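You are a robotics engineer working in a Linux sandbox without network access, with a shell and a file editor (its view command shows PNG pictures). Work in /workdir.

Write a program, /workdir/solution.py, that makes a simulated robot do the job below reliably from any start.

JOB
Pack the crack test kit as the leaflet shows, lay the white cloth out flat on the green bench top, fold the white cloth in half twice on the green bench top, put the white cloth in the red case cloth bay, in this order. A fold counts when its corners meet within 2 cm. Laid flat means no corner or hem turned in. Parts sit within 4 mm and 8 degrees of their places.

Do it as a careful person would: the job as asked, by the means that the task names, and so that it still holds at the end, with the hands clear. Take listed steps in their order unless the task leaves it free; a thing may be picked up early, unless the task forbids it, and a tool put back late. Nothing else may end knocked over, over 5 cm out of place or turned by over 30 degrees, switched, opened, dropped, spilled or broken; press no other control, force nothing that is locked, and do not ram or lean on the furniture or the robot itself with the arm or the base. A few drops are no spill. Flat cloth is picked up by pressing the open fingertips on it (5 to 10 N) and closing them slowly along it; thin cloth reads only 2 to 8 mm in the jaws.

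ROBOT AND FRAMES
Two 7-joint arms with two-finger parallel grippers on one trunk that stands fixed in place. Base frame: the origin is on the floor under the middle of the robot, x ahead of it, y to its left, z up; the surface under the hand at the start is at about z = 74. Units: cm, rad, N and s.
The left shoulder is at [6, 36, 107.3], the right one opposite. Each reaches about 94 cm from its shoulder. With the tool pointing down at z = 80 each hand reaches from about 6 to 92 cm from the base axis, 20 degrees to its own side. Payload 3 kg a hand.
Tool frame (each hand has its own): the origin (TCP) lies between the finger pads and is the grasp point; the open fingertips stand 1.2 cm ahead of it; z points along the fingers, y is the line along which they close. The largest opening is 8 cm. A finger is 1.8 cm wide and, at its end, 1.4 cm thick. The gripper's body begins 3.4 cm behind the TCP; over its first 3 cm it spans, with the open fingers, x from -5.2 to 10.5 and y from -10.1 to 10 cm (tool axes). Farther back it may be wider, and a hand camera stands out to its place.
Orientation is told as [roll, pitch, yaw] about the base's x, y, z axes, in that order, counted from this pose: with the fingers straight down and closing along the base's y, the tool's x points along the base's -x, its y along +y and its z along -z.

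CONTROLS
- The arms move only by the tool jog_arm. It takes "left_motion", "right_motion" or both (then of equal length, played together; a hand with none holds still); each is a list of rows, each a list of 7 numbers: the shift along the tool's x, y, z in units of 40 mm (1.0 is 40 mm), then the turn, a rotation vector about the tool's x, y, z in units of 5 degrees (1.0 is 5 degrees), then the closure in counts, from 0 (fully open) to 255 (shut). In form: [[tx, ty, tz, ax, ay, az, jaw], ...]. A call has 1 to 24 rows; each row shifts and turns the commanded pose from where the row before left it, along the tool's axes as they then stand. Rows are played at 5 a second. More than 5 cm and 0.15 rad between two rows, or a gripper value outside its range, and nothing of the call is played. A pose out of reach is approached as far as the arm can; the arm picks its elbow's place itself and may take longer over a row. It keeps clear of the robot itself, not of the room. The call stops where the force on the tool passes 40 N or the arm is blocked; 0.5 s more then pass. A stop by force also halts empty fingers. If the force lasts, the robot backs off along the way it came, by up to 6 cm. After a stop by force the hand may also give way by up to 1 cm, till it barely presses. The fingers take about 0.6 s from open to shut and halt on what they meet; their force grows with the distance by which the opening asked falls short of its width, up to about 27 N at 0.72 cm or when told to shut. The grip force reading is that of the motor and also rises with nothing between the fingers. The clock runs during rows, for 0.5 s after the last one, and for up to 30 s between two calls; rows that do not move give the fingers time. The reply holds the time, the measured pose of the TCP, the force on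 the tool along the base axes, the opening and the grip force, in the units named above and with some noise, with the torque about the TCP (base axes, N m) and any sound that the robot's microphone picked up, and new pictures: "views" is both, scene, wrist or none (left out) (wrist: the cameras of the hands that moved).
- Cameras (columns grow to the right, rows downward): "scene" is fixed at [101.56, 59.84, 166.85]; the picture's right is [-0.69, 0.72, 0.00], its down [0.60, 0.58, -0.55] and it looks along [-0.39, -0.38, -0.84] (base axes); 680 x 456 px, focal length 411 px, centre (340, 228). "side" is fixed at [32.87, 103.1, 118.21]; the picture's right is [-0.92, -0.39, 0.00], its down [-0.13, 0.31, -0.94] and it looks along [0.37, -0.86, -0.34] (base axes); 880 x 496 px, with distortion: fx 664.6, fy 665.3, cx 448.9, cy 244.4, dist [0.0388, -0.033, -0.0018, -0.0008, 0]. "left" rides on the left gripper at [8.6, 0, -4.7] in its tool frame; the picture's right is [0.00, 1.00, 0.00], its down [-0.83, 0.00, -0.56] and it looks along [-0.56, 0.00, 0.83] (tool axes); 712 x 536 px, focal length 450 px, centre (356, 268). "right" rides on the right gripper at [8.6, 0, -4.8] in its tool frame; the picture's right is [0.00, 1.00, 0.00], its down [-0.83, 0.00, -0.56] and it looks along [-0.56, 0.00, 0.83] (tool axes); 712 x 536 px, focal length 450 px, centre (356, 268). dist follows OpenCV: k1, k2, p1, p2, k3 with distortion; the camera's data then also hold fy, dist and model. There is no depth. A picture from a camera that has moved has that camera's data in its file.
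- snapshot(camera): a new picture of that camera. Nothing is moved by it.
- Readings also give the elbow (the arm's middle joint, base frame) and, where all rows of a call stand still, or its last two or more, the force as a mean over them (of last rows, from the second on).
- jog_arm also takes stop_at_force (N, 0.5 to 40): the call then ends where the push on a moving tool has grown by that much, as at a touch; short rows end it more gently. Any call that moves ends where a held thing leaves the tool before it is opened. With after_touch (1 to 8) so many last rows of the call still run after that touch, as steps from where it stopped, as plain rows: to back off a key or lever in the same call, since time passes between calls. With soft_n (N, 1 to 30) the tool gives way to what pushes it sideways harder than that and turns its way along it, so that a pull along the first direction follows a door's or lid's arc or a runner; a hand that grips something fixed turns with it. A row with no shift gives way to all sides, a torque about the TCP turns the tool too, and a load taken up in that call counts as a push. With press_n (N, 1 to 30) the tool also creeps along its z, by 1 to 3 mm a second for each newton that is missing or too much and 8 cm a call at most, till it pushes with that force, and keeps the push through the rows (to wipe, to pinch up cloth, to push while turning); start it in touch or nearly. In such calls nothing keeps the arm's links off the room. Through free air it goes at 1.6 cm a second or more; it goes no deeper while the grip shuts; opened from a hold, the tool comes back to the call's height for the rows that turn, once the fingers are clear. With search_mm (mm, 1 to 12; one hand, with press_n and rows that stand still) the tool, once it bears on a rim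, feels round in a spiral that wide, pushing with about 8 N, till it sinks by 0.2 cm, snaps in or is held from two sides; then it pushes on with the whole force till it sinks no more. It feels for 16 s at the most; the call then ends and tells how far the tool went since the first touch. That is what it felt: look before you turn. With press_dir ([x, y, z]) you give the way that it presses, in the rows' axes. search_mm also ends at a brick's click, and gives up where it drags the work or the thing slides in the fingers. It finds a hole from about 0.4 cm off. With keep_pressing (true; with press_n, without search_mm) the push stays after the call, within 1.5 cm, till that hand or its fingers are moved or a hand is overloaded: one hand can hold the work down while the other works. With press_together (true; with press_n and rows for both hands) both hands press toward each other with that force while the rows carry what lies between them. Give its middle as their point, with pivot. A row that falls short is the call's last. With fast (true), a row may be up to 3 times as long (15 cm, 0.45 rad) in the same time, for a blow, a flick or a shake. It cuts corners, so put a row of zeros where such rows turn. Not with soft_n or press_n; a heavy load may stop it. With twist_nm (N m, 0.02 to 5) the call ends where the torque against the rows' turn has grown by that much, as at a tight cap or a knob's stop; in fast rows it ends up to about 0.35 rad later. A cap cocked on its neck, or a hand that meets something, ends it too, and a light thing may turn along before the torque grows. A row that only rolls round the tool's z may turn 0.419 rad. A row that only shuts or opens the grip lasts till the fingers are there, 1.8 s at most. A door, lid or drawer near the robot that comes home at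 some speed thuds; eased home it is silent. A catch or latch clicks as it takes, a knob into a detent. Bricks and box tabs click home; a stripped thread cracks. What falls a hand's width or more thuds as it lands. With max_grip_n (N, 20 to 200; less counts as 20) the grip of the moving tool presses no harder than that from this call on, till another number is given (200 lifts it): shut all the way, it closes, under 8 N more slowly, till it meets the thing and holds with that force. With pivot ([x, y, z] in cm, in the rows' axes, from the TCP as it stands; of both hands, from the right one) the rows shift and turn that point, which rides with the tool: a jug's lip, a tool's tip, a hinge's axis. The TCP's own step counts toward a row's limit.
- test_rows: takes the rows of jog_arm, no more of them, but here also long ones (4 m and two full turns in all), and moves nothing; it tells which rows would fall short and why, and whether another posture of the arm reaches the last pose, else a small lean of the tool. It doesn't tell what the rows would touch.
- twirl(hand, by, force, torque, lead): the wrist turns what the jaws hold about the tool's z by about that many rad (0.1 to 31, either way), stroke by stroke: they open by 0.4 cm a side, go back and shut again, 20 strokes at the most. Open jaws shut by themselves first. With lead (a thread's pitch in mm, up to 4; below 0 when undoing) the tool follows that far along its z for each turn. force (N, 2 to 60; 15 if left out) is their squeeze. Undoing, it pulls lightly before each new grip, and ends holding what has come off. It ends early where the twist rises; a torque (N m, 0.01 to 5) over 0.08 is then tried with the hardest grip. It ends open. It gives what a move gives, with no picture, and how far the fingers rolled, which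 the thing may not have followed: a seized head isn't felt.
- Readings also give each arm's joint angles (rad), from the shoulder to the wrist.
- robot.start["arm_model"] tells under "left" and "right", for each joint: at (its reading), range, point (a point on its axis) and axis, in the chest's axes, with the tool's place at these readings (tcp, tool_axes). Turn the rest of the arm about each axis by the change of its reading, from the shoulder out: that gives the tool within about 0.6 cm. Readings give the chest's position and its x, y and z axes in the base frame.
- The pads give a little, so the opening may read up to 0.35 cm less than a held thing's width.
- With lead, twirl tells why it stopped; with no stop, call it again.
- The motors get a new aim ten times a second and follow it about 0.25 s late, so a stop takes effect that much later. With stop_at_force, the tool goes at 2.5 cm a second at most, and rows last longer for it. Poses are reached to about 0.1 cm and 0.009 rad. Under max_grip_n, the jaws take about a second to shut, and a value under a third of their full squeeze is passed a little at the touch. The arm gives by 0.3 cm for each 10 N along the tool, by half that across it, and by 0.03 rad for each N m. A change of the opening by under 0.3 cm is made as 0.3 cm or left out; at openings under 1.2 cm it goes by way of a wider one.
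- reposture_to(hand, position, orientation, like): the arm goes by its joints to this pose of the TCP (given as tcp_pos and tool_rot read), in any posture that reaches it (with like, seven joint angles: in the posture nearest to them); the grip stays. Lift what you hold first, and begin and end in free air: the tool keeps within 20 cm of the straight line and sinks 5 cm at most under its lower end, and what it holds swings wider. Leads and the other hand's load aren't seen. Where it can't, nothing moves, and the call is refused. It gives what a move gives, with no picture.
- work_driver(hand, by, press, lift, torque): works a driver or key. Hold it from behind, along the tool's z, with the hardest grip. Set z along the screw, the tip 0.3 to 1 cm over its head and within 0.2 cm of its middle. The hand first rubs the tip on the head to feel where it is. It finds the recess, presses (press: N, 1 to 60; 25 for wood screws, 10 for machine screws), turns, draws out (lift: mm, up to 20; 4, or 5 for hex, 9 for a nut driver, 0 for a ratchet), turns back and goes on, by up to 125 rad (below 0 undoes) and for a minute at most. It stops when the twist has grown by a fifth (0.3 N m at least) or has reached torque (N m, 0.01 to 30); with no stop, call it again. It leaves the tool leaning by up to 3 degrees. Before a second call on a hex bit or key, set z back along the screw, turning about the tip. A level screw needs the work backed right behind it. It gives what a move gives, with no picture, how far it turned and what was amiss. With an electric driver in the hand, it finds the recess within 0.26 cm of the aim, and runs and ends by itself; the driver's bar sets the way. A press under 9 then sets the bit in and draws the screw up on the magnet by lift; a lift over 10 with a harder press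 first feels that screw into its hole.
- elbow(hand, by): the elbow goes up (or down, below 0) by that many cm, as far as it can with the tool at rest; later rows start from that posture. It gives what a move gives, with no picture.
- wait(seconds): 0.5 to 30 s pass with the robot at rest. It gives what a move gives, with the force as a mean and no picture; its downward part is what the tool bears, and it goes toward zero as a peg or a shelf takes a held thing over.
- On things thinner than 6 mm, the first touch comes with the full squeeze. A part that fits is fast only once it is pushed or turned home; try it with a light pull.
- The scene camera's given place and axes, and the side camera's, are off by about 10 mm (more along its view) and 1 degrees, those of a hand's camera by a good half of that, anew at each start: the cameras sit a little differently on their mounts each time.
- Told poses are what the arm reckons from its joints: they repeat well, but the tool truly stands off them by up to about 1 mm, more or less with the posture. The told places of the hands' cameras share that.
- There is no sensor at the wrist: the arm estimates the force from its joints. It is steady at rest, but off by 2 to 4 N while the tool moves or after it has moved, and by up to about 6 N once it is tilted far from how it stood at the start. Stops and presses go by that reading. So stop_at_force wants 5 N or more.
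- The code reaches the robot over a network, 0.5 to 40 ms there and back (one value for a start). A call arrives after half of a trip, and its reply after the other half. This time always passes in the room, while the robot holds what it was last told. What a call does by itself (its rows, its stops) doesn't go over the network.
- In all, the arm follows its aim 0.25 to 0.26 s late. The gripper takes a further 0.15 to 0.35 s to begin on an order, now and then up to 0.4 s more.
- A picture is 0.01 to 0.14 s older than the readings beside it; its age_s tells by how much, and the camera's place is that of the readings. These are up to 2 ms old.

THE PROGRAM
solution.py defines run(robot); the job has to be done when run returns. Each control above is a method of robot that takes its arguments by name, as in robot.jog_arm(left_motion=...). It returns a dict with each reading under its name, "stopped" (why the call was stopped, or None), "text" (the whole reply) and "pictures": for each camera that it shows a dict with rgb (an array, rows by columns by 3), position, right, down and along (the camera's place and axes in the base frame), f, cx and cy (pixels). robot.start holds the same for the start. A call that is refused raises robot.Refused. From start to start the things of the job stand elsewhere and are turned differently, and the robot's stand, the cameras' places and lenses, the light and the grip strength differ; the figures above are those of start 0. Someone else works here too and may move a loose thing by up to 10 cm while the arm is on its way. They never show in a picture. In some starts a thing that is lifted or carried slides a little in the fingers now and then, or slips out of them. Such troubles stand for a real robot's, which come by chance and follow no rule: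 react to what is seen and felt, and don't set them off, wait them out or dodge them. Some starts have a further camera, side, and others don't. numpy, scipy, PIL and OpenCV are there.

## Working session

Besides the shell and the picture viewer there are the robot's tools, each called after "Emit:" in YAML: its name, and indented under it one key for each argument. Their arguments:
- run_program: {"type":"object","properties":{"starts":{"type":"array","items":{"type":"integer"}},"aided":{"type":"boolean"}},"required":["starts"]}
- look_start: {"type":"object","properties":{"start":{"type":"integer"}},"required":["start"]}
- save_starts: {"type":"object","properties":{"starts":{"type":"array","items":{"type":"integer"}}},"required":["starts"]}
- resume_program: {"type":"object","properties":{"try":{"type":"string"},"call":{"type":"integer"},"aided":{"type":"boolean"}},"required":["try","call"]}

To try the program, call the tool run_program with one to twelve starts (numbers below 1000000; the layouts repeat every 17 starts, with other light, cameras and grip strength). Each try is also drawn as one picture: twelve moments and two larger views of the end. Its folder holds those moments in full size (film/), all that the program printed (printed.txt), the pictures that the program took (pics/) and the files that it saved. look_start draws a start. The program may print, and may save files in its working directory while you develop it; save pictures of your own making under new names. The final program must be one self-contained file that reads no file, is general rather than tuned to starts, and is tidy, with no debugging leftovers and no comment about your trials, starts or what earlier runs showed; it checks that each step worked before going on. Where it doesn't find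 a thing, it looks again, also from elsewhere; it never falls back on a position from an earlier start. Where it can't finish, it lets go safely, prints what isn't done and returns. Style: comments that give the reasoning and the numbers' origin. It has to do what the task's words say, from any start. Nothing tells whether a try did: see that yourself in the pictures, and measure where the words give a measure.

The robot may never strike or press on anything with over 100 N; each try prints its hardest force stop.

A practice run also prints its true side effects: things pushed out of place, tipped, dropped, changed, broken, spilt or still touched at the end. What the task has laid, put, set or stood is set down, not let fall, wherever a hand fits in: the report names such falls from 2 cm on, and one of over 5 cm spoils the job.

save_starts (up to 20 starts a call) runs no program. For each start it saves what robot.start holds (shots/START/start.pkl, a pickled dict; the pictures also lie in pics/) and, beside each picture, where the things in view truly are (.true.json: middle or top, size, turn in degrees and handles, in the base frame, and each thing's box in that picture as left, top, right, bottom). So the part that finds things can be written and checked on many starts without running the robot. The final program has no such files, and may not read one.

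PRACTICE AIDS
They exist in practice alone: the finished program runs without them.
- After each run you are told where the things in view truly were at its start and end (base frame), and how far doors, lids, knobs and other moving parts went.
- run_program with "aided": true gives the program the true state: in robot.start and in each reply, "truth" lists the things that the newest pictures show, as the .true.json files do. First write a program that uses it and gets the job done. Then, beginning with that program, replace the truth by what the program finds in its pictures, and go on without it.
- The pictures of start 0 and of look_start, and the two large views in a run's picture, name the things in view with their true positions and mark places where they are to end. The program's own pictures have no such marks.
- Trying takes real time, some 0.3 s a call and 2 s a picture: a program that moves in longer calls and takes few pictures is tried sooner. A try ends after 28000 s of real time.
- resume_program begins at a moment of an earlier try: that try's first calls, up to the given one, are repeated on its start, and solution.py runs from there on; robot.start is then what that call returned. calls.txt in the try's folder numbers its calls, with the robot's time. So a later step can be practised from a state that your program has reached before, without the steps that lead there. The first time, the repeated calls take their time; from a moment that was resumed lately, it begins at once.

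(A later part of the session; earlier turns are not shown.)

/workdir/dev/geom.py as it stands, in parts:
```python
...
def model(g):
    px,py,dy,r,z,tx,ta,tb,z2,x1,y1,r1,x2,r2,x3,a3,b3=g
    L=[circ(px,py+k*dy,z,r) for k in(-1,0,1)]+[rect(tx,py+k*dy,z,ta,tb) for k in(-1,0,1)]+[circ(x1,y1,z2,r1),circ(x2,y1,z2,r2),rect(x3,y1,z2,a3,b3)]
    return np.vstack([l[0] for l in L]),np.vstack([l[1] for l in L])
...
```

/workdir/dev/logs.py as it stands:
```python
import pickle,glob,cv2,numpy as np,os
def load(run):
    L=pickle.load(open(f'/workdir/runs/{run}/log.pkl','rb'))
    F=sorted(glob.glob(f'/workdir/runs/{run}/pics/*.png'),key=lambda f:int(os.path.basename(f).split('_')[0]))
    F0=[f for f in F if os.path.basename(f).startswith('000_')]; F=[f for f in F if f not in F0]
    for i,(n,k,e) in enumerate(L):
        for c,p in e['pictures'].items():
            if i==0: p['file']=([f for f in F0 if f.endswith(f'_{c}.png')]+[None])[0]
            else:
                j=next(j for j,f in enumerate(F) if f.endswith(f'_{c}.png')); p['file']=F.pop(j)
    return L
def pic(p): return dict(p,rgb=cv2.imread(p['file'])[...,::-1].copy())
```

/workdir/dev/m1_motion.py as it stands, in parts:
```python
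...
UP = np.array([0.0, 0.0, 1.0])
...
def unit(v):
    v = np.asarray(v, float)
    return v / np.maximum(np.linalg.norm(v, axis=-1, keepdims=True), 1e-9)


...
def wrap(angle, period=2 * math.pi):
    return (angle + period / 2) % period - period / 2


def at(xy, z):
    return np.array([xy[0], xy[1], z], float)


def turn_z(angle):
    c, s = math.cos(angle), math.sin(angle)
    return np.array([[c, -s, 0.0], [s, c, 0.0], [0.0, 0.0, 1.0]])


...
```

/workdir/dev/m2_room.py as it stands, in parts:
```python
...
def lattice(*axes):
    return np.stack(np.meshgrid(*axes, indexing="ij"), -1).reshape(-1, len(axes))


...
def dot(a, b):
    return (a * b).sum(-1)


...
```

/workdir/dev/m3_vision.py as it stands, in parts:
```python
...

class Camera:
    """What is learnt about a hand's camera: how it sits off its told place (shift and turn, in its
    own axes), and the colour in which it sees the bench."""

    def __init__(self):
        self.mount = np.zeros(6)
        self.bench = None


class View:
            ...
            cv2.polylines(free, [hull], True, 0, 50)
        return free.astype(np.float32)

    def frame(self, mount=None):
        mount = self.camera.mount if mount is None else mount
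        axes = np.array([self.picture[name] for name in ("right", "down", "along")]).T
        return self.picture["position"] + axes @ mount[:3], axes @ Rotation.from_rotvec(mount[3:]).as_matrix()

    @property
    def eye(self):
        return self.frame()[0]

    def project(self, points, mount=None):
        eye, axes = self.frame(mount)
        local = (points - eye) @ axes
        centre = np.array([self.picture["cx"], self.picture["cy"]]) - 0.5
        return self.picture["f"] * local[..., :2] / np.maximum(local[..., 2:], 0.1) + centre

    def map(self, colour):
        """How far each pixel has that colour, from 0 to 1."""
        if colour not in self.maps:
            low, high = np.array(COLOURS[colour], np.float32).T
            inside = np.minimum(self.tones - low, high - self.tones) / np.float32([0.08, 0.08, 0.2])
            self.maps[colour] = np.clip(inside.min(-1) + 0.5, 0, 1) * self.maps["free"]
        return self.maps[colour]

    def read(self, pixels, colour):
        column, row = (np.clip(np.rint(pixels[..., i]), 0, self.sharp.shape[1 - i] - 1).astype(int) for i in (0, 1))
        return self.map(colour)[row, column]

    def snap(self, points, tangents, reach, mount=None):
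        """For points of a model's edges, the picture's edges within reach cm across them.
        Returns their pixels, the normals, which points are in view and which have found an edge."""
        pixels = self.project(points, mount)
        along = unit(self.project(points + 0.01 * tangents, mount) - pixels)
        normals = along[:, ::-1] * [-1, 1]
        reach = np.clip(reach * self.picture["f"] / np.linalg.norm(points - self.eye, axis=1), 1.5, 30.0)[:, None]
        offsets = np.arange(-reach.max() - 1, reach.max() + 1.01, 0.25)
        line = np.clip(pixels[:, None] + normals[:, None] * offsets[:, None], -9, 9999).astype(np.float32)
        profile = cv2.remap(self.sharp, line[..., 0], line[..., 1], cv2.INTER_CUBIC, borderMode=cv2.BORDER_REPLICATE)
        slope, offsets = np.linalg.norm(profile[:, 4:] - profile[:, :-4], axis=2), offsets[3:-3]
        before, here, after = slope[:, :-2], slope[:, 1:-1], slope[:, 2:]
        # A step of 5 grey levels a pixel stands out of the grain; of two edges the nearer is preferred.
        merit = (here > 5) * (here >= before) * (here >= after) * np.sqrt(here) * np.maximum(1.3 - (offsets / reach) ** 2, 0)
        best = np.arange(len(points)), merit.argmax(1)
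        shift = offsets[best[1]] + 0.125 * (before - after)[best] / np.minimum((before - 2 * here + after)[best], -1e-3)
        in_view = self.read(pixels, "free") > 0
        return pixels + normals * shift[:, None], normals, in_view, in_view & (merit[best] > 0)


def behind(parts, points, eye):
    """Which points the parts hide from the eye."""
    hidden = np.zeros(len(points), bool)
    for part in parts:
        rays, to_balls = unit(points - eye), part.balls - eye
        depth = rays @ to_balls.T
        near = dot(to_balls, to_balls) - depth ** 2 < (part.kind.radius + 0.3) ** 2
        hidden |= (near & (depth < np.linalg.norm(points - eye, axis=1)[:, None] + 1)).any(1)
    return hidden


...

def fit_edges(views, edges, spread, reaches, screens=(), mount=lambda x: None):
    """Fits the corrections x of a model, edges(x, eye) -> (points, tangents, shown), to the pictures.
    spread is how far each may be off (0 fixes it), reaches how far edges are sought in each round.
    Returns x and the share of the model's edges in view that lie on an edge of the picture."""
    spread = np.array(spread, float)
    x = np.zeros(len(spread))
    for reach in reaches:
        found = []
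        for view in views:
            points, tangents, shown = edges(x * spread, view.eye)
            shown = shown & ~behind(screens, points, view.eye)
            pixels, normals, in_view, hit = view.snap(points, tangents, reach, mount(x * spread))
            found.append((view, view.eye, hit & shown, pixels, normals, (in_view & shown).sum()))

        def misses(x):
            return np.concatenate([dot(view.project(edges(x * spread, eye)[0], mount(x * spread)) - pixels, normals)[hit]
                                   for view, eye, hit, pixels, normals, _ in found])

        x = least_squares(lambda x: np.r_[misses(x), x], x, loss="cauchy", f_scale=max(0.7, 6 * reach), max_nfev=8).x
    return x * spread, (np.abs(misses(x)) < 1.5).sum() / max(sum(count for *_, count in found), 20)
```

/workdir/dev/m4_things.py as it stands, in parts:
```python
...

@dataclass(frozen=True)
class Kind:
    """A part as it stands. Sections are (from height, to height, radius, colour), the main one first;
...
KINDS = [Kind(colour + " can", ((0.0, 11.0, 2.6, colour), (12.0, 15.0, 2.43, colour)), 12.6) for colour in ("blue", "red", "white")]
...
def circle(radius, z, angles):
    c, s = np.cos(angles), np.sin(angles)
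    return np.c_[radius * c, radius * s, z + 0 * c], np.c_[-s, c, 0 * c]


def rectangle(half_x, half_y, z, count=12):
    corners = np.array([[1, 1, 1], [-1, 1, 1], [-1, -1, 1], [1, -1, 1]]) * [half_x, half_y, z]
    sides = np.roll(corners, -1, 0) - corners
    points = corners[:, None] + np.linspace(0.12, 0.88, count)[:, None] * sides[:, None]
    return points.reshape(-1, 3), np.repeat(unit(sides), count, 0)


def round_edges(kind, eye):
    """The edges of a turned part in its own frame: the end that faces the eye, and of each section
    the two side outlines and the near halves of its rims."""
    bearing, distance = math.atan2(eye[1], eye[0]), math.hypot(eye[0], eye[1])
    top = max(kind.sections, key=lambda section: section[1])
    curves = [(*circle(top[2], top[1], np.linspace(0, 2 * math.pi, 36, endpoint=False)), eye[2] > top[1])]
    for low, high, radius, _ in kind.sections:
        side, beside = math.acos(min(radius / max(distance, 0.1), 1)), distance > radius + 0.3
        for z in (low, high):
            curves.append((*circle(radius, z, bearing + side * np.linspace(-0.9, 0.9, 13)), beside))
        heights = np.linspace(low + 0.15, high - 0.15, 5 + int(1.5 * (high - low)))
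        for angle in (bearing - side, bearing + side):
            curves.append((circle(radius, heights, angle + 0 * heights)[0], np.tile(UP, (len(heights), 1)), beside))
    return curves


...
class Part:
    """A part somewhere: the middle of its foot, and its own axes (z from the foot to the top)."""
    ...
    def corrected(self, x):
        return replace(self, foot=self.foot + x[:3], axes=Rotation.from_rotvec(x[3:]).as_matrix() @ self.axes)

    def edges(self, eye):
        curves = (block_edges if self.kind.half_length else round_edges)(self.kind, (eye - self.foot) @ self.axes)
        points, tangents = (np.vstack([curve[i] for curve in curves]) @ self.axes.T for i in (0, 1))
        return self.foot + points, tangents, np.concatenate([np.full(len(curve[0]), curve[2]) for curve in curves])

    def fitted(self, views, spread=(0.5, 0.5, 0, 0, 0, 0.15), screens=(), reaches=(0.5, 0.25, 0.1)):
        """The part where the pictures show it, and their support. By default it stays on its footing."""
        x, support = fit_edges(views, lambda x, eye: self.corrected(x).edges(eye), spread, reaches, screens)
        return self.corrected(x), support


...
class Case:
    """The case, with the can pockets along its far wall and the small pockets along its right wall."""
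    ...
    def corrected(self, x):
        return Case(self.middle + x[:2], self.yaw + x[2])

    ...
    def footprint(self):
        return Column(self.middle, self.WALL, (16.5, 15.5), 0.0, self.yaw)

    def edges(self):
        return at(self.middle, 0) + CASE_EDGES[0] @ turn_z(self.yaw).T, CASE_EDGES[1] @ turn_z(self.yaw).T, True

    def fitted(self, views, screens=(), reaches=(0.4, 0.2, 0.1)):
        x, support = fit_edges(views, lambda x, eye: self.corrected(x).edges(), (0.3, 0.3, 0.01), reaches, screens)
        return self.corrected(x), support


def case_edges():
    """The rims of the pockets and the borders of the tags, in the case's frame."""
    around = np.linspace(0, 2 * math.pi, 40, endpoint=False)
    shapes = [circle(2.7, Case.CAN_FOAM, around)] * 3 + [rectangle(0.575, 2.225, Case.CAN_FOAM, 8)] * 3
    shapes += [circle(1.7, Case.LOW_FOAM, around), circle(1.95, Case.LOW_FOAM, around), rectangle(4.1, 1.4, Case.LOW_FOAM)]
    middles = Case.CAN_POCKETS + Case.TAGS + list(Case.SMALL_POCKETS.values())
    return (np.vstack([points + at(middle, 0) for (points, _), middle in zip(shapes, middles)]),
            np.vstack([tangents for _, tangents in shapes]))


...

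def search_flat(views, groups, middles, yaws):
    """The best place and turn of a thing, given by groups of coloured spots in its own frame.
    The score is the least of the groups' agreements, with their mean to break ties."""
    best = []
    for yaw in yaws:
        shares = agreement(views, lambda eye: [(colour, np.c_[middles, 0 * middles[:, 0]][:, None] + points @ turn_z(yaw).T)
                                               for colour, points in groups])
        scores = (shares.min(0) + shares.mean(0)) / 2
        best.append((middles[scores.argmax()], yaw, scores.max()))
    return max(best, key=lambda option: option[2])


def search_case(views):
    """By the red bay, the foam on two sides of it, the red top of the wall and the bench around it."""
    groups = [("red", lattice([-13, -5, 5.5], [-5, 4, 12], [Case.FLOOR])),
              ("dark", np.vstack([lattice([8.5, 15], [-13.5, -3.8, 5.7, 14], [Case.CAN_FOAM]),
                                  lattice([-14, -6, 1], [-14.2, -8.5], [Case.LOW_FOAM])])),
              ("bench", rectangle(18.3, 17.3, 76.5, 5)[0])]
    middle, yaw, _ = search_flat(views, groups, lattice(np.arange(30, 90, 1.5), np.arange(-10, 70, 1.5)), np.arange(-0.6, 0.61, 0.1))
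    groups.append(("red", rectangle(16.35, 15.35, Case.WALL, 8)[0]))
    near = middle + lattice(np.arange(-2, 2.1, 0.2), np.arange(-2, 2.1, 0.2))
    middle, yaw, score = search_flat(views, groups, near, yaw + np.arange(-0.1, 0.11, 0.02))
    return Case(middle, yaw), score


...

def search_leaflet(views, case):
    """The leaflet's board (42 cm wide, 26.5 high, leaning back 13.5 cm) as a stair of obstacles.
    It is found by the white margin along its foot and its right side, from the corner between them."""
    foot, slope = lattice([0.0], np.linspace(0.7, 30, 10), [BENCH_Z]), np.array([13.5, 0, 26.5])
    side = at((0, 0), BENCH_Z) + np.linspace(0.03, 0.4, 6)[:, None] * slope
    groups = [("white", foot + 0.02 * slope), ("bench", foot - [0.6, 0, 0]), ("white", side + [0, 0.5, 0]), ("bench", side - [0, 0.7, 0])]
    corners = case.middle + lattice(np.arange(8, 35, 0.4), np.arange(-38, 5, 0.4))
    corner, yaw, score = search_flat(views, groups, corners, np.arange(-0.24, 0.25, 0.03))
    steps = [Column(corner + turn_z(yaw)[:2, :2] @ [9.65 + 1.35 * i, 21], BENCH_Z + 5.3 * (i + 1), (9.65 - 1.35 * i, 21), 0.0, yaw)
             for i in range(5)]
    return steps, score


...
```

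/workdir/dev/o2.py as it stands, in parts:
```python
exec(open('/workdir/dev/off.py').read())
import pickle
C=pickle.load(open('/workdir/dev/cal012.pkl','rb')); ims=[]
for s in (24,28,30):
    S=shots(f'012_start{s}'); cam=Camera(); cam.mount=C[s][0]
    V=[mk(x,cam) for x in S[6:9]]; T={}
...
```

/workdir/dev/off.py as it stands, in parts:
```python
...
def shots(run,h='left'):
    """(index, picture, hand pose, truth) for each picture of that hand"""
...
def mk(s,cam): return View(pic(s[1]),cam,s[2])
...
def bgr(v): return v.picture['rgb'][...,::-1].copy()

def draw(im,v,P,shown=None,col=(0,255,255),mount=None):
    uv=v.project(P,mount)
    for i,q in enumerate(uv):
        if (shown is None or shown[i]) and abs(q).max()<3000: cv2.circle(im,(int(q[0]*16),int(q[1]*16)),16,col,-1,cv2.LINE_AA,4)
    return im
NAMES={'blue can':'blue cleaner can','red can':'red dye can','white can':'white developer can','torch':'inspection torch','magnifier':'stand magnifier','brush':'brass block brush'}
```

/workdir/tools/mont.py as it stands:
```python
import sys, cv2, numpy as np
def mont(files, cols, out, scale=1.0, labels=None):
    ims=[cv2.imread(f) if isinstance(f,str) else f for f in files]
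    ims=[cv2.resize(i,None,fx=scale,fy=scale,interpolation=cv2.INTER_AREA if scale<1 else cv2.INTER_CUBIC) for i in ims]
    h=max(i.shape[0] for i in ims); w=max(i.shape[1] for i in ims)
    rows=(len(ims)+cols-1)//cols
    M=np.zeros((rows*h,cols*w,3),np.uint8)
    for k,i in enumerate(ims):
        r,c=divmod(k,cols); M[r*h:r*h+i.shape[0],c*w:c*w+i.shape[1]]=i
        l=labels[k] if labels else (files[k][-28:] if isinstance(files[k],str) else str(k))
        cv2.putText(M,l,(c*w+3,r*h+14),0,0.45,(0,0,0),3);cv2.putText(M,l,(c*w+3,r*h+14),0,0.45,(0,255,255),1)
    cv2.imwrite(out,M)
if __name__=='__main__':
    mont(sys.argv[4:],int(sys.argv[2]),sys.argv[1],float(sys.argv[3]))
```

```bash
cd /workdir; python - <<'E'
s=open('dev/m3_vision.py').read()
a=s.index('    def snap('); b=s.index('def behind')
s=s[:a]+'''    def snap(self, edges, reach, mount=None):
        """For the points of a model's edges, the picture's edges within reach cm across them.
        Returns their pixels, the normals, which points are in view and which have found an edge."""
        pixels = self.project(edges.points, mount)
        normals = unit(self.project(edges.points + 0.01 * edges.tangents, mount) - pixels)[:, ::-1] * [-1, 1]
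        normals *= np.where(dot(normals, self.project(edges.inside, mount) - pixels) < 0, -1, 1)[:, None]
        reach = np.clip(reach * self.picture["f"] / np.linalg.norm(edges.points - self.eye, axis=1), 1.5, 30.0)[:, None]
        offsets = np.arange(-reach.max() - 2.5, reach.max() + 2.51, 0.25)
        line = np.clip(pixels[:, None] + normals[:, None] * offsets[:, None], -9, 9999).astype(np.float32)
        profile = cv2.remap(self.sharp, line[..., 0], line[..., 1], cv2.INTER_CUBIC, borderMode=cv2.BORDER_REPLICATE)
        slope, offsets = np.linalg.norm(profile[:, 9:-5] - profile[:, 5:-9], axis=2), offsets[8:-8]
        before, here, after = slope[:, :-2], slope[:, 1:-1], slope[:, 2:]
        step = np.log((np.maximum(profile[:, 16:], 0) + 4) / (np.maximum(profile[:, :-16], 0) + 4))
        fitting = (dot(step, edges.hints[:, None]) > 0.08) | ~edges.hints.any(1)[:, None]
        # A slope of 4 grey levels a pixel stands out of the grain; of two edges the nearer is preferred.
        merit = fitting * (here > 4) * (here >= np.maximum(before, after)) * np.sqrt(here) * np.maximum(1.3 - (offsets / reach) ** 2, 0)
        best = np.arange(len(pixels)), merit.argmax(1)
        shift = offsets[best[1]] + 0.125 * (before - after)[best] / np.minimum((before - 2 * here + after)[best], -1e-3)
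        in_view = self.read(pixels, "free") > 0
        return pixels + normals * shift[:, None], normals, in_view, in_view & (merit[best] > 0)


@dataclass(frozen=True)
class Edges:
    """Points on a model's edges with the way the edge runs, a point on the thing's side of it,
    how the colour changes toward that side (see HINTS), and whether the edge shows at all."""
    points: np.ndarray
    tangents: np.ndarray
    inside: np.ndarray
    hints: np.ndarray
    shown: np.ndarray

    @staticmethod
    def of(curves):
        """From a list of (points, tangents, inside, colour, shown)."""
        rows = [np.broadcast_arrays(points, tangents, inside, HINTS[colour], shown) for points, tangents, inside, colour, shown in curves]
        *vectors, shown = (np.vstack(column) for column in zip(*rows))
        return Edges(*vectors, shown[:, 0])

    def placed(self, origin, axes):
        return replace(self, points=origin + self.points @ axes.T, tangents=self.tangents @ axes.T, inside=origin + self.inside @ axes.T)


'''+s[b:]
s=s.replace('''

class Camera:''','''# How the logarithms of red, green and blue change from any background to a thing of that colour.
HINTS = {"red": (1, -1, 0), "blue": (-1, 0, 1), "yellow": (0.5, 0.5, -1), "wood": (1, 0, -1), "white": (0.7, 0, 0.3),
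         "dark": (-0.2, -0.6, -0.2), None: (0, 0, 0)}


class Camera:''')
a=s.index('def fit_edges')
s=s[:a]+'''def fit_edges(views, model, spread, reaches, screens=(), mount=lambda x: None):
    """Fits the corrections x of a thing, model(x), to the pictures. spread is how far each may be off
    (0 fixes it), reaches how far edges are sought in each round, screens are parts that may hide it.
    Returns x and the support: the share of its edges in view that lie on an edge of the picture."""
    spread = np.array(spread, float)
    x = np.zeros(len(spread))
    for reach in reaches:
        found, expected = [], 0
        for view in views:
            own = model(x * spread).own_edges(view.eye)
            edges = own.placed(*model(x * spread).frame)
            pixels, normals, in_view, hit = view.snap(edges, reach, mount(x * spread))
            shown = edges.shown & ~behind(screens, edges.points, view.eye)
            found.append((view, own.points[hit & shown], pixels[hit & shown], normals[hit & shown]))
            expected += (in_view & shown).sum()

        def misses(x):
            origin, axes = model(x * spread).frame
            return np.concatenate([dot(view.project(origin + points @ axes.T, mount(x * spread)) - pixels, normals)
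                                   for view, points, pixels, normals in found])

        x = least_squares(lambda x: np.r_[misses(x), x], x, loss="cauchy", f_scale=max(0.7, 8 * reach), max_nfev=15).x
    return x * spread, (np.abs(misses(x)) < 1.8).sum() / max(expected, 20)
'''
open('dev/m3_vision.py','w').write(s)

s=open('dev/m4_things.py').read()
a=s.index('def round_edges'); b=s.index('@dataclass(frozen=True)\nclass Part')
s=s[:a]+'''def round_outline(kind, eye):
    """The outline of each section of a turned part, in the part's frame: two sides and two half rims."""
    bearing, distance = math.atan2(eye[1], eye[0]), math.hypot(eye[0], eye[1])
    curves = []
    for low, high, radius, colour in kind.sections:
        side, beside = math.acos(min(radius / max(distance, 0.1), 1)), distance > radius + 0.3
        middle, fan = UP * (low + high) / 2, np.linspace(-0.93, 0.93, 21)
        for z, faces_eye in ((low, eye[2] < low), (high, eye[2] > high)):
            outer = z in (0, kind.height)
            if faces_eye:
                curves.append((*circle(radius, z, bearing + math.pi + (math.pi - side) * fan), middle, colour, outer))
            else:
                curves.append((*circle(radius, z, bearing + side * fan), middle, colour, beside and (outer or colour != "dark")))
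        heights = np.linspace(low + 0.15, high - 0.15, 7 + int(1.5 * (high - low)))
        for angle in (bearing - side, bearing + side):
            curves.append((circle(radius, heights, angle + 0 * heights)[0], UP, middle, colour, beside))
    return curves


def block_outline(kind, eye):
    """The outline of the brush's block: the edges between a face turned to the eye and one turned away."""
    low, high, half_width, colour = kind.sections[0]
    middle, half = UP * (low + high) / 2, np.array([kind.half_length, half_width, (high - low) / 2])
    curves = []
    for along, direction in enumerate(np.eye(3)):
        for signs in lattice([-1, 1], [-1, 1]):
            corner = np.insert(signs, along, 0)
            steps = np.linspace(-0.85, 0.85, 5 + int(4 * half[along]))[:, None] * direction
            curves.append((middle + (corner + steps) * half, direction, middle, colour, (corner * (eye - middle) > half).sum() == 1))
    return curves


'''+s[b:]
a=s.index('    def edges(self, eye):'); b=s.index('    def fitted(self, views, spread')
s=s[:a]+'''    @property
    def frame(self):
        return self.foot, self.axes

    def own_edges(self, eye):
        return Edges.of((block_outline if self.kind.half_length else round_outline)(self.kind, (eye - self.foot) @ self.axes))

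'''+s[b:]
s=s.replace("fit_edges(views, lambda x, eye: self.corrected(x).edges(eye), spread","fit_edges(views, self.corrected, spread")
s=s.replace("fit_edges(views, lambda x, eye: self.corrected(x).edges(), (0.3","fit_edges(views, self.corrected, (0.3")
a=s.index('    def edges(self):'); b=s.index('    def fitted(self, views, screens')
s=s[:a]+'''    @property
    def frame(self):
        return at(self.middle, 0), turn_z(self.yaw)

    def own_edges(self, eye):
        """The rims of the pockets and the borders of the tags."""
        around = np.linspace(0, 2 * math.pi, 40, endpoint=False)
        shapes = [circle(2.7, self.CAN_FOAM, around)] * 3 + [rectangle(0.575, 2.225, self.CAN_FOAM, 8)] * 3
        shapes += [circle(1.7, self.LOW_FOAM, around), circle(1.95, self.LOW_FOAM, around), rectangle(4.1, 1.4, self.LOW_FOAM)]
        middles = self.CAN_POCKETS + self.TAGS + list(self.SMALL_POCKETS.values())
        return Edges.of([(points + at(xy, 0), tangents, at(xy, points[0, 2]), None, True) for (points, tangents), xy in zip(shapes, middles)])

'''+s[b:]
a=s.index('def case_edges'); b=s.index('def search_flat')
s=s[:a]+s[b:]
a=s.index('def search_case'); b=s.index('def search_leaflet')
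s=s[:a]+'''def search_case(views, near=None):
    """By the red bay, the foam on two sides of it, the bench around it and the red top of the wall."""
    groups = [("red", lattice([-13, -5, 5.5], [-5, 4, 12], [Case.FLOOR])),
              ("dark", np.vstack([lattice([8.5, 15], [-13.5, -3.8, 5.7, 14], [Case.CAN_FOAM]),
                                  lattice([-14, -6, 1], [-14.2, -8.5], [Case.LOW_FOAM])])),
              ("bench", rectangle(18.3, 17.3, 76.5, 5)[0])]
    if near is None:
        near = Case(*search_flat(views, groups, lattice(np.arange(30, 90, 1.5), np.arange(-10, 70, 1.5)), np.arange(-0.6, 0.61, 0.1))[:2])
    groups.append(("red", rectangle(16.35, 15.35, Case.WALL, 8)[0]))
    middles = near.middle + lattice(np.arange(-3, 3.1, 0.25), np.arange(-3, 3.1, 0.25))
    found = Case(*search_flat(views, groups, middles, near.yaw + np.arange(-0.1, 0.11, 0.02))[:2])
    return found.fitted(views, reaches=(0.8, 0.5, 0.3, 0.2))


def calibrate(views, case, case_spread):
    """Fits the camera's mount, and the case's place as far as case_spread lets it. Views from several
    headings tell the two apart. It begins from where each view alone shows the case."""
    camera, spread = views[0].camera, np.r_[case_spread, [0.5] * 3, [0.01] * 3]
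    points = case.own_edges(None).points
    seen = [(view, view.project(origin + points @ axes.T)) for view in views for origin, axes in [search_case([view], case)[0].frame]]

    def misses(x):
        origin, axes = case.corrected(x * spread).frame
        return np.concatenate([(view.project(origin + points @ axes.T, camera.mount + (x * spread)[3:]) - pixels).ravel() / 20
                               for view, pixels in seen] + [x])

    x = least_squares(misses, np.zeros(9), loss="soft_l1", f_scale=0.2).x * spread
    case, mount = case.corrected(x), camera.mount + x[3:]
    x, support = fit_edges(views, case.corrected, spread, (0.6, 0.4, 0.25, 0.15, 0.1), mount=lambda x: mount + x[3:])
    if support > 0.6:
        camera.mount = mount + x[3:]
    return case.corrected(x), support


'''+s[b:]
open('dev/m4_things.py','w').write(s)
E
python dev/o1.py
```

```text
17 case [-0.03  0.42] -0.00 1.00 -> [0.27 0.15] 0.001 sup 1.00 [-0.17  0.41  0.19] [ 0.02 -0.14 -0.21] leaf [ 0.18 -0.37] 0.03 0.80 xn -21.20 0.98 t 1.2 1.7 5.6
    [0.18 0.05] 0.74 (0.4s) [0.14 0.09] 0.92 (0.5s) [0.18 0.01] 0.95 (0.4s) [0.17 0.04] 0.83 (0.5s) [0.23 0.12] 0.79 (0.3s) [0.14 0.2 ] 0.84 (0.5s) -0.036
18 case [-0.04 -0.35] 0.02 0.98 -> [0.11 0.23] 0.005 sup 1.00 [0.34 0.35 0.44] [0.08 0.26 0.46] leaf [ 0.02 -0.19] 0.03 0.80 xn -21.40 0.98 t 0.8 1.4 3.9
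    [0.02 0.05] 0.88 (0.4s) [0.06 0.13] 0.91 (0.4s) [-0.08  0.15] 0.90 (0.4s) [0.06 0.08] 0.74 (0.3s) [-0.13  0.01] 0.70 (0.4s) [0.16 0.17] 0.88 (0.4s) -0.011
20 case [0.39 0.52] -0.02 1.00 -> [0.28 0.1 ] 0.002 sup 1.00 [0.06 0.08 0.01] [ 0.31 -0.56 -0.85] leaf [ 0.63 -0.5 ] 0.00 0.80 xn -21.20 0.96 t 0.7 1.4 4.8
    [0.17 0.  ] 0.89 (0.5s) [0.13 0.04] 0.90 (0.5s) [ 0.2  -0.01] 0.92 (0.6s) [ 0.15 -0.01] 0.81 (0.5s) [ 0.21 -0.  ] 0.77 (0.4s) [0.23 0.01] 0.92 (0.4s) 0.015
21 case [1.54 0.14] -0.01 0.59 -> [ 0.29 -0.  ] -0.003 sup 1.00 [-0.29 -0.22  2.28] [ 0.34 -0.09  0.21] leaf [ 0.36 -0.6 ] 0.02 0.79 xn -21.20 0.85 t 0.7 1.4 3.9
    [ 0.19 -0.1 ] 0.85 (0.4s) [ 0.18 -0.1 ] 0.84 (0.4s) [ 0.13 -0.1 ] 0.92 (0.4s) [ 0.2  -0.13] 0.83 (0.4s) [ 0.19 -0.06] 0.82 (0.3s) [ 0.22 -0.09] 0.81 (0.4s) -0.021
22 case [-0.53  0.41] -0.00 1.00 -> [0.04 0.08] 0.001 sup 1.00 [-0.46  0.27 -0.23] [-0.29  0.12 -0.06] leaf [-0.04 -0.44] 0.01 0.82 xn -21.40 0.98 t 0.9 2.0 5.7
    [-0.12 -0.01] 0.91 (0.7s) [-0.12 -0.05] 0.93 (0.6s) [-0.07 -0.02] 0.93 (0.6s) [-0.11  0.02] 0.66 (0.3s) [ 0.21 -0.55] 0.68 (0.3s) [ 0.02 -0.04] 0.87 (0.4s) -0.042
24 case [0.03 0.75] 0.01 0.78 -> [0.25 0.08] 0.003 sup 1.00 [-0.38  0.7   1.02] [ 0.27 -0.57  0.52] leaf [0.7  0.38] 0.02 0.65 xn -21.20 0.94 t 0.8 1.8 4.6
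    [0.01 0.03] 0.82 (0.5s) [-0.02  0.08] 0.83 (0.6s) [0.05 0.01] 0.81 (0.6s) [0.02 0.1 ] 0.66 (0.4s) [0.2  0.01] 0.61 (0.3s) [ 0.07 -0.08] 0.84 (0.6s) 0.017
25 case [0.57 0.23] -0.00 1.00 -> [0.17 0.07] -0.007 sup 0.99 [-0.3   0.08 -0.09] [0.61 0.14 0.27] leaf [ 0.22 -0.63] 0.02 0.93 xn -21.40 0.80 t 0.9 1.6 5.5
    [0.11 0.01] 0.83 (0.5s) [0.15 0.11] 0.85 (0.5s) [-0.03  0.02] 0.89 (0.6s) [ 0.06 -0.1 ] 0.66 (0.6s) [-0.26  0.08] 0.69 (0.5s) [0.   0.06] 0.87 (0.6s) -0.004
26 case [ 1.17 -0.65] -0.00 0.57 -> [0.18 0.08] 0.000 sup 1.00 [ 0.13 -0.73  1.9 ] [ 0.11  0.68 -0.24] leaf [ 0.15 -0.18] 0.01 0.69 xn -21.30 0.99 t 1.2 2.2 4.5
    [ 0.04 -0.05] 0.90 (0.4s) [-0.03 -0.1 ] 0.75 (0.4s) [ 0.06 -0.05] 0.94 (0.4s) [-0.28  0.02] 0.76 (0.5s) [0.57 0.41] 0.51 (0.3s) [ 0.1  -0.08] 0.88 (0.4s) -0.012
27 case [-0.58  0.26] -0.00 0.74 -> [0.19 0.07] -0.005 sup 1.00 [-0.49  0.62  1.  ] [-0.37  0.09  0.02] leaf [ 0.24 -0.63] 0.00 0.80 xn -21.30 0.86 t 0.7 1.3 4.4
    [ 0.03 -0.09] 0.88 (0.4s) [0.1  0.04] 0.74 (0.4s) [ 0.17 -0.05] 0.92 (0.4s) [0.12 0.06] 0.65 (0.3s) [ 0.02 -0.03] 0.79 (0.3s) [0.11 0.01] 0.90 (0.5s) -0.001
28 case [ 0.13 -0.01] 0.01 0.97 -> [0.17 0.04] -0.001 sup 1.00 [ 0.31  0.04 -0.41] [ 0.12 -0.08  0.6 ] leaf [ 0.35 -0.56] 0.00 0.88 xn -21.40 0.98 t 0.7 1.3 4.1
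    [ 0.04 -0.03] 0.86 (0.4s) [-0.11  0.06] 0.79 (0.4s) [-0.07 -0.04] 0.90 (0.4s) [0.43 0.22] 0.56 (0.3s) [0.65 0.15] 0.62 (0.3s) [-0.16 -0.04] 0.76 (0.4s) 0.006
30 case [-0.57  0.35] -0.00 0.95 -> [ 0.19 -0.06] -0.004 sup 1.00 [-0.65  0.61  0.43] [-0.27  0.15  0.11] leaf [ 0.41 -0.38] 0.01 0.77 xn -21.40 0.85 t 0.8 1.3 3.9
    [ 0.11 -0.1 ] 0.86 (0.4s) [ 0.01 -0.15] 0.90 (0.4s) [-0.09 -0.51] 0.88 (0.4s) [ 0.09 -0.35] 0.83 (0.4s) [-0.7   0.16] 0.70 (0.3s) [-0.05 -0.2 ] 0.97 (0.4s) -0.025
31 case [-0.19  0.3 ] 0.00 0.93 -> [0.1  0.09] 0.001 sup 1.00 [-0.49 -0.24  0.56] [-0.7   0.43  0.16] leaf [ 0.15 -0.41] 0.02 0.81 xn -21.30 0.92 t 0.7 1.3 3.8
    [-0.02 -0.09] 0.90 (0.4s) [-0.02 -0.03] 0.73 (0.4s) [-0.03 -0.06] 0.95 (0.4s) [ 0.02 -0.14] 0.68 (0.3s) [-0.04  0.01] 0.66 (0.3s) [ 0.07 -0.03] 0.81 (0.4s) -0.008
```

```bash
cd /workdir; cat > dev/o3.py <<'E'
exec(open('/workdir/dev/off.py').read())
import pickle
C=pickle.load(open('/workdir/dev/cal012.pkl','rb')); rng=np.random.default_rng(0)
R={}; ims={}
for s in C:
    S=shots(f'012_start{s}'); cam=Camera(); cam.mount=C[s][0]; mk(S[1],cam); case=Case(C[s][1],C[s][2]); T={}
    for x in S[:9]: T.update(x[3])
    def part(k):
        t=T[NAMES[k.name]]; return Part(k,np.array(t['centre'])-UP*k.height/2,turn_z(math.radians(t['yaw']+90)))
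    for x in S[9:]:
        T.update(x[3]); q=x[2]
        k=min(KINDS,key=lambda k:np.linalg.norm(part(k).foot[:2]-q.p[:2])); p=part(k)
        if np.linalg.norm(p.foot[:2]-q.p[:2])>1.5 or T[NAMES[k.name]].get('tilt',0)>5 or NAMES[k.name] not in x[3]: continue
        held=q.gap<k.width+.3; inc=case.footprint.distance(p.foot*[1,1,0])<0; dz=q.p[2]-p.foot[2]-k.grip
        if dz>12: continue
        stage=('pocket' if inc else 'lifted') if held else 'put' if inc else 'hover' if dz>3 else 'grasp'
        v=mk(x,cam); oth=[part(o) for o in KINDS if o!=k]; d=rng.normal(size=6)*[.15,.15,.15*held,0,0,.03]
        if stage=='hover': d*=2.5
        sp={'hover':(.5,.5,0,0,0,.15),'grasp':(.5,.5,0,0,0,.15),'put':(.2,.2,.3,0,0,.1)}.get(stage,(.2,.2,.4,.01,.01,.03))
        f,sup=p.corrected(d).fitted([v],sp,oth,(1,.5,.25,.1) if stage=='hover' else (.4,.2,.1)); e=f.foot-p.foot; cs=0; ce=np.zeros(2)
        if inc:
            c2,cs=case.fitted([v],oth+[f]); loc=(p.foot[:2]-case.middle); ce=c2.xy(loc)-(np.round((case.middle-[.5,0])/5)*5+[.5,0]+loc)
        R.setdefault((stage,k.name.split()[-1]),[]).append([s,*e,sup,wrap(f.yaw-p.yaw,math.pi)*bool(k.half_length),cs,*ce,*(e[:2]-ce)])
        E=f.own_edges(v.eye).placed(*f.frame); im=draw(bgr(v),v,E.points,E.shown)
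        if inc: E=c2.own_edges(v.eye).placed(*c2.frame); draw(im,v,E.points,~behind(oth+[f],E.points,v.eye),(0,255,0))
        cv2.imwrite(f'/tmp/o3_{stage}_{k.name.replace(" ","")}_{s}.jpg',im)
for key,r in sorted(R.items()):
    r=np.array(r); w=np.abs(r[:,1:4]).max(1).argmax()
    print(key,len(r),'rms',np.sqrt((r[:,1:4]**2).mean(0)),'meanz %.2f'%r[:,3].mean(),'worst',r[w,:4],'sup min/med %.2f %.2f'%(r[:,4].min(),np.median(r[:,4])),'yaw %.3f'%abs(r[:,5]).max(),*(['case sup %.2f %.2f'%(r[:,6].min(),np.median(r[:,6])),'rel mean',r[:,9:].mean(0),'sd',r[:,9:].std(0),'max',abs(r[:,9:]).max()] if r[0,6] else []))
E
python dev/o3.py
```

```text
('grasp', 'brush') 10 rms [0.25 0.28 0.  ] meanz 0.00 worst [21.   -0.5   0.49  0.  ] sup min/med 0.51 0.57 yaw 0.202
('grasp', 'can') 36 rms [0.24 0.2  0.  ] meanz 0.00 worst [22.   -0.51  0.17  0.  ] sup min/med 0.14 0.34 yaw 0.000
('grasp', 'magnifier') 11 rms [0.22 0.18 0.  ] meanz 0.00 worst [21.    0.34 -0.32  0.  ] sup min/med 0.60 0.66 yaw 0.000
('grasp', 'torch') 12 rms [0.13 0.09 0.  ] meanz 0.00 worst [21.    0.21 -0.1   0.  ] sup min/med 0.67 0.78 yaw 0.000
('hover', 'brush') 10 rms [0.18 0.16 0.  ] meanz 0.00 worst [26.    0.29 -0.04  0.  ] sup min/med 0.41 0.51 yaw 0.025
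('hover', 'can') 36 rms [0.17 0.15 0.  ] meanz 0.00 worst [30.   -0.34 -0.44  0.  ] sup min/med 0.67 0.79 yaw 0.000
('hover', 'magnifier') 11 rms [0.14 0.12 0.  ] meanz 0.00 worst [17.    0.13  0.25  0.  ] sup min/med 0.62 0.74 yaw 0.000
('hover', 'torch') 12 rms [0.13 0.08 0.  ] meanz 0.00 worst [26.   -0.22  0.17  0.  ] sup min/med 0.72 0.78 yaw 0.000
('lifted', 'brush') 10 rms [0.26 0.21 0.31] meanz -0.23 worst [17.    0.05  0.07 -0.57] sup min/med 0.05 0.70 yaw 0.025
('lifted', 'can') 36 rms [0.23 0.12 0.21] meanz -0.10 worst [28.   -0.06  0.01  0.61] sup min/med 0.77 0.91 yaw 0.000
('lifted', 'magnifier') 11 rms [0.08 0.12 0.13] meanz 0.11 worst [17.    0.1   0.27  0.05] sup min/med 0.69 0.95 yaw 0.000
('lifted', 'torch') 12 rms [0.09 0.1  0.84] meanz 0.44 worst [26.   -0.02  0.04  2.81] sup min/med 0.13 0.98 yaw 0.000
('pocket', 'brush') 9 rms [0.31 0.11 0.25] meanz -0.24 worst [20.    0.43 -0.02 -0.36] sup min/med 0.66 0.70 yaw 0.010 case sup 0.15 0.40 rel mean [ 0.19 -0.07] sd [0.18 0.08] max 0.41129766530168155
('pocket', 'can') 34 rms [0.16 0.11 0.22] meanz -0.13 worst [28.   -0.05 -0.01  0.64] sup min/med 0.72 0.89 yaw 0.000 case sup 0.94 1.00 rel mean [-0.06 -0.12] sd [0.08 0.09] max 0.29938549499650335
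('pocket', 'magnifier') 13 rms [0.2  0.27 0.3 ] meanz -0.16 worst [21.    0.16 -0.21 -0.52] sup min/med 0.51 0.76 yaw 0.000 case sup 0.45 0.82 rel mean [-0.19  0.12] sd [0.23 0.16] max 0.5929722879763446
('pocket', 'torch') 11 rms [0.34 0.11 0.38] meanz 0.05 worst [25.   -0.86  0.14  0.78] sup min/med 0.20 0.59 yaw 0.000 case sup 0.73 0.98 rel mean [-0.4  -0.03] sd [0.29 0.09] max 1.0340602395715734
('put', 'brush') 9 rms [0.19 0.11 0.34] meanz -0.34 worst [17.    0.22  0.14 -0.41] sup min/med 0.89 0.93 yaw 0.009
('put', 'can') 34 rms [0.2  0.21 0.13] meanz 0.08 worst [22.   -0.43  0.03  0.12] sup min/med 0.22 0.60 yaw 0.000 case sup 0.96 1.00 rel mean [-0.35  0.06] sd [0.08 0.11] max 0.6266126983232141
('put', 'magnifier') 11 rms [0.08 0.11 0.41] meanz -0.34 worst [22.   -0.03  0.09 -0.86] sup min/med 0.21 0.23 yaw 0.000 case sup 0.38 1.00 rel mean [-0.21 -0.02] sd [0.06 0.15] max 0.469840640816237
('put', 'torch') 11 rms [0.27 0.09 0.19] meanz -0.12 worst [17.    0.42  0.08 -0.22] sup min/med 0.58 0.63 yaw 0.000 case sup 0.76 1.00 rel mean [-0.02 -0.17] sd [0.14 0.04] max 0.34236120438863793
```

```bash
cd /workdir; python tools/mont.py view/a.png 3 0.75 /tmp/o3_pocket_torch_{25,18}.jpg /tmp/o3_pocket_magnifier_{21,18}.jpg /tmp/o3_pocket_brush_20.jpg /tmp/o3_pocket_redcan_20.jpg /tmp/o3_grasp_redcan_22.jpg /tmp/o3_put_redcan_22.jpg /tmp/o3_put_magnifier_22.jpg
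```

```text
(no output)
```

View /workdir/view/a.png

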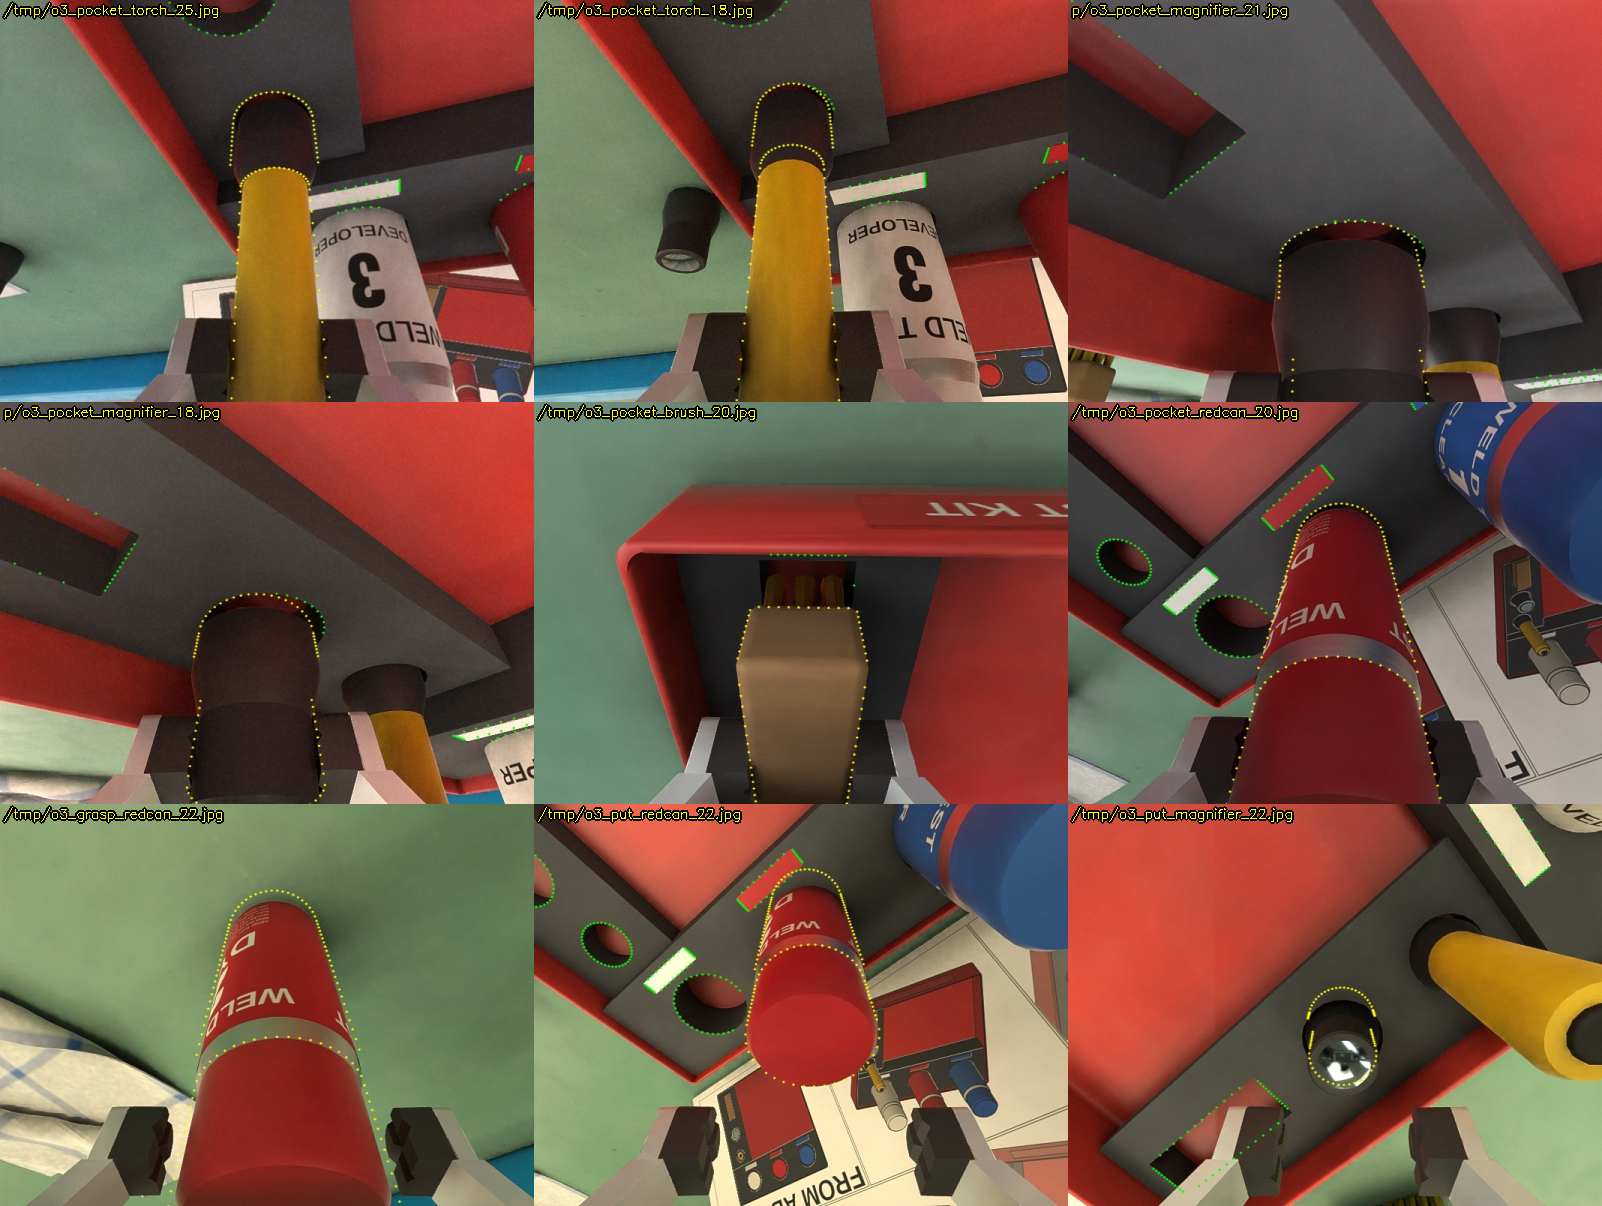

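```bash
cd /workdir; cat > dev/o4.py <<'E'
exec(open('/workdir/dev/off.py').read())
import pickle
C=pickle.load(open('/workdir/dev/cal012.pkl','rb'))
D={}
for s in C:
    S=shots(f'012_start{s}'); cam=Camera(); cam.mount=C[s][0]; mk(S[1],cam); case=Case(C[s][1],C[s][2]); T={}
    for x in S[:9]: T.update(x[3])
    def part(k):
        t=T[NAMES[k.name]]; return Part(k,at(t['centre'],74),turn_z(math.radians(t['yaw']+90)))
    for x in S[9:]:
        T.update(x[3]); q=x[2]
        k=min(KINDS,key=lambda k:np.linalg.norm(part(k).foot[:2]-q.p[:2])); p=part(k)
        if np.linalg.norm(p.foot[:2]-q.p[:2])>1.5 or T[NAMES[k.name]].get('tilt',0)>5 or NAMES[k.name] not in x[3]: continue
        if q.gap<k.width+.3 or case.footprint.distance(p.foot*[1,1,0])<0 or q.p[2]-74-k.grip>12: continue
        if k.name in('white can','blue can'): continue
        v=mk(x,cam); v.tones=None; D.setdefault(k.name,{}).setdefault(s,[p,[]]); 
        if len(D[k.name][s][1])<2: D[k.name][s][1].append(v)
def mkkind(k,d):
    if k.half_length: return replace(k,sections=((d[0],d[1],d[2],'wood'),),half_length=d[3])
    return replace(k,sections=tuple((d[3*i] if s[0] else 0,d[3*i+1],d[3*i+2],s[3]) for i,s in enumerate(k.sections)))
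for name,G in D.items():
    k=next(k for k in KINDS if k.name==name)
    d=np.array([v for s in k.sections for v in s[:3]]+([4.0] if k.half_length else []))
    if name=='red can': k=replace(k,sections=((.8,11,2.6,'red'),k.sections[1])); d[0]=.8
    n=len(d); x=np.r_[d,np.zeros(3*len(G))]
    def P(x,i,p): return replace(p,kind=mkkind(k,x[:n])).corrected(np.r_[x[n+3*i:n+3*i+2],0,0,0,x[n+3*i+2]])
    for reach in (.5,.3,.2,.12):
        F=[]
        for i,(p,V) in enumerate(G.values()):
            for v in V:
                q=P(x,i,p); E=q.own_edges(v.eye).placed(*q.frame); px,nn,iv,hit=v.snap(E,reach); F.append((i,p,v,px,nn,hit&E.shown,(iv&E.shown).sum()))
        def res(x,split=False):
            o=[]
            for i,p,v,px,nn,hit,_ in F:
                q=P(x,i,p); E=q.own_edges(v.eye).placed(*q.frame)
                o.append(dot(v.project(E.points)-px,nn)[hit] if len(E.points)==len(px) else np.zeros(hit.sum())+5)
            return o if split else np.concatenate(o+[(x[:n]-d)*3,x[n:]*3])
        from scipy.sparse import lil_matrix
        o=res(x,True); m=sum(map(len,o)); J=lil_matrix((m+len(x),len(x))); J[:,:n]=1; r0=0
        for f,oo in zip(F,o): J[r0:r0+len(oo),n+3*f[0]:n+3*f[0]+3]=1; r0+=len(oo)
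        for j in range(len(x)): J[m+j,j]=1
        x=least_squares(res,x,loss='cauchy',f_scale=max(1,8*reach),jac_sparsity=J,max_nfev=10,diff_step=None).x
    o=res(x,True); print(name,x[:n],'med',np.round([np.median(abs(a)) for a in o],1)); print('   off',x[n:].reshape(-1,3)[:,:2].T)
E
sed -i 's/7 + int(1.5 \* (high - low))/7 + 4 * round((high - low) \/ 3)/; s/5 + int(4 \* half\[along\])/(19, 9, 7)[along]/' dev/m4_things.py; time python dev/o4.py
```

```text
red can [ 0.72 11.    2.6  11.67 14.88  2.42] med [0.4 0.3 0.5 0.3 0.3 0.2 0.5 0.8 0.5 0.4 0.4 0.3 0.6 0.7 0.4 0.2 0.6 0.7 0.5 0.3 0.5 0.5 0.4 0.2]
   off [[ 0.16  0.12  0.13  0.15 -0.23  0.03 -0.01 -0.01 -0.01  0.01 -0.15 -0.11]
 [ 0.2   0.13  0.06 -0.06 -0.02  0.06 -0.01  0.02 -0.05 -0.03  0.03  0.01]]
torch [ 3.57 11.07  1.19  0.    2.4   1.56] med [0.7 1.1 0.6 1.1 0.4 0.7 1.1 0.9 0.7 1.  0.3 0.4 0.9 1.2 0.8 1.6 0.7 0.9 1.3 0.9 0.5 0.6 0.4 0.6]
   off [[ 0.14  0.16  0.11  0.07 -0.08  0.05  0.06  0.05  0.04  0.01 -0.02 -0.03]
 [ 0.11  0.02 -0.03 -0.08 -0.03  0.08 -0.04  0.08 -0.11 -0.06 -0.1  -0.07]]
magnifier [2.12 4.52 1.5  0.   1.3  1.81] med [0.6 1.5 0.6 1.4 0.5 1.2 0.5 1.1 0.5 0.5 0.4 1.  1.  1.3 1.1 1.6 0.4 2.1 0.4 1.  0.7 1. ]
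   off [[ 0.1  -0.18  0.17  0.22 -0.17  0.15  0.03  0.17  0.01  0.13  0.  ]
 [ 0.19  0.18 -0.08 -0.16 -0.08  0.04 -0.06  0.07 -0.06 -0.13 -0.  ]]
brush [1.95 3.96 1.25 3.89] med [0.4 0.9 0.5 0.9 0.8 1.2 0.4 1.2 0.6 0.8 0.4 0.7 0.7 0.7 0.6 1.  0.7 1.  0.5 1.5]
   off [[ 0.02  0.02  0.04  0.03 -0.07  0.03 -0.06  0.02 -0.04  0.01]
 [ 0.05  0.03 -0.01 -0.03 -0.09 -0.   -0.03 -0.   -0.11 -0.14]]
real	0m53.483s
user	0m52.283s
sys	0m1.396s
```

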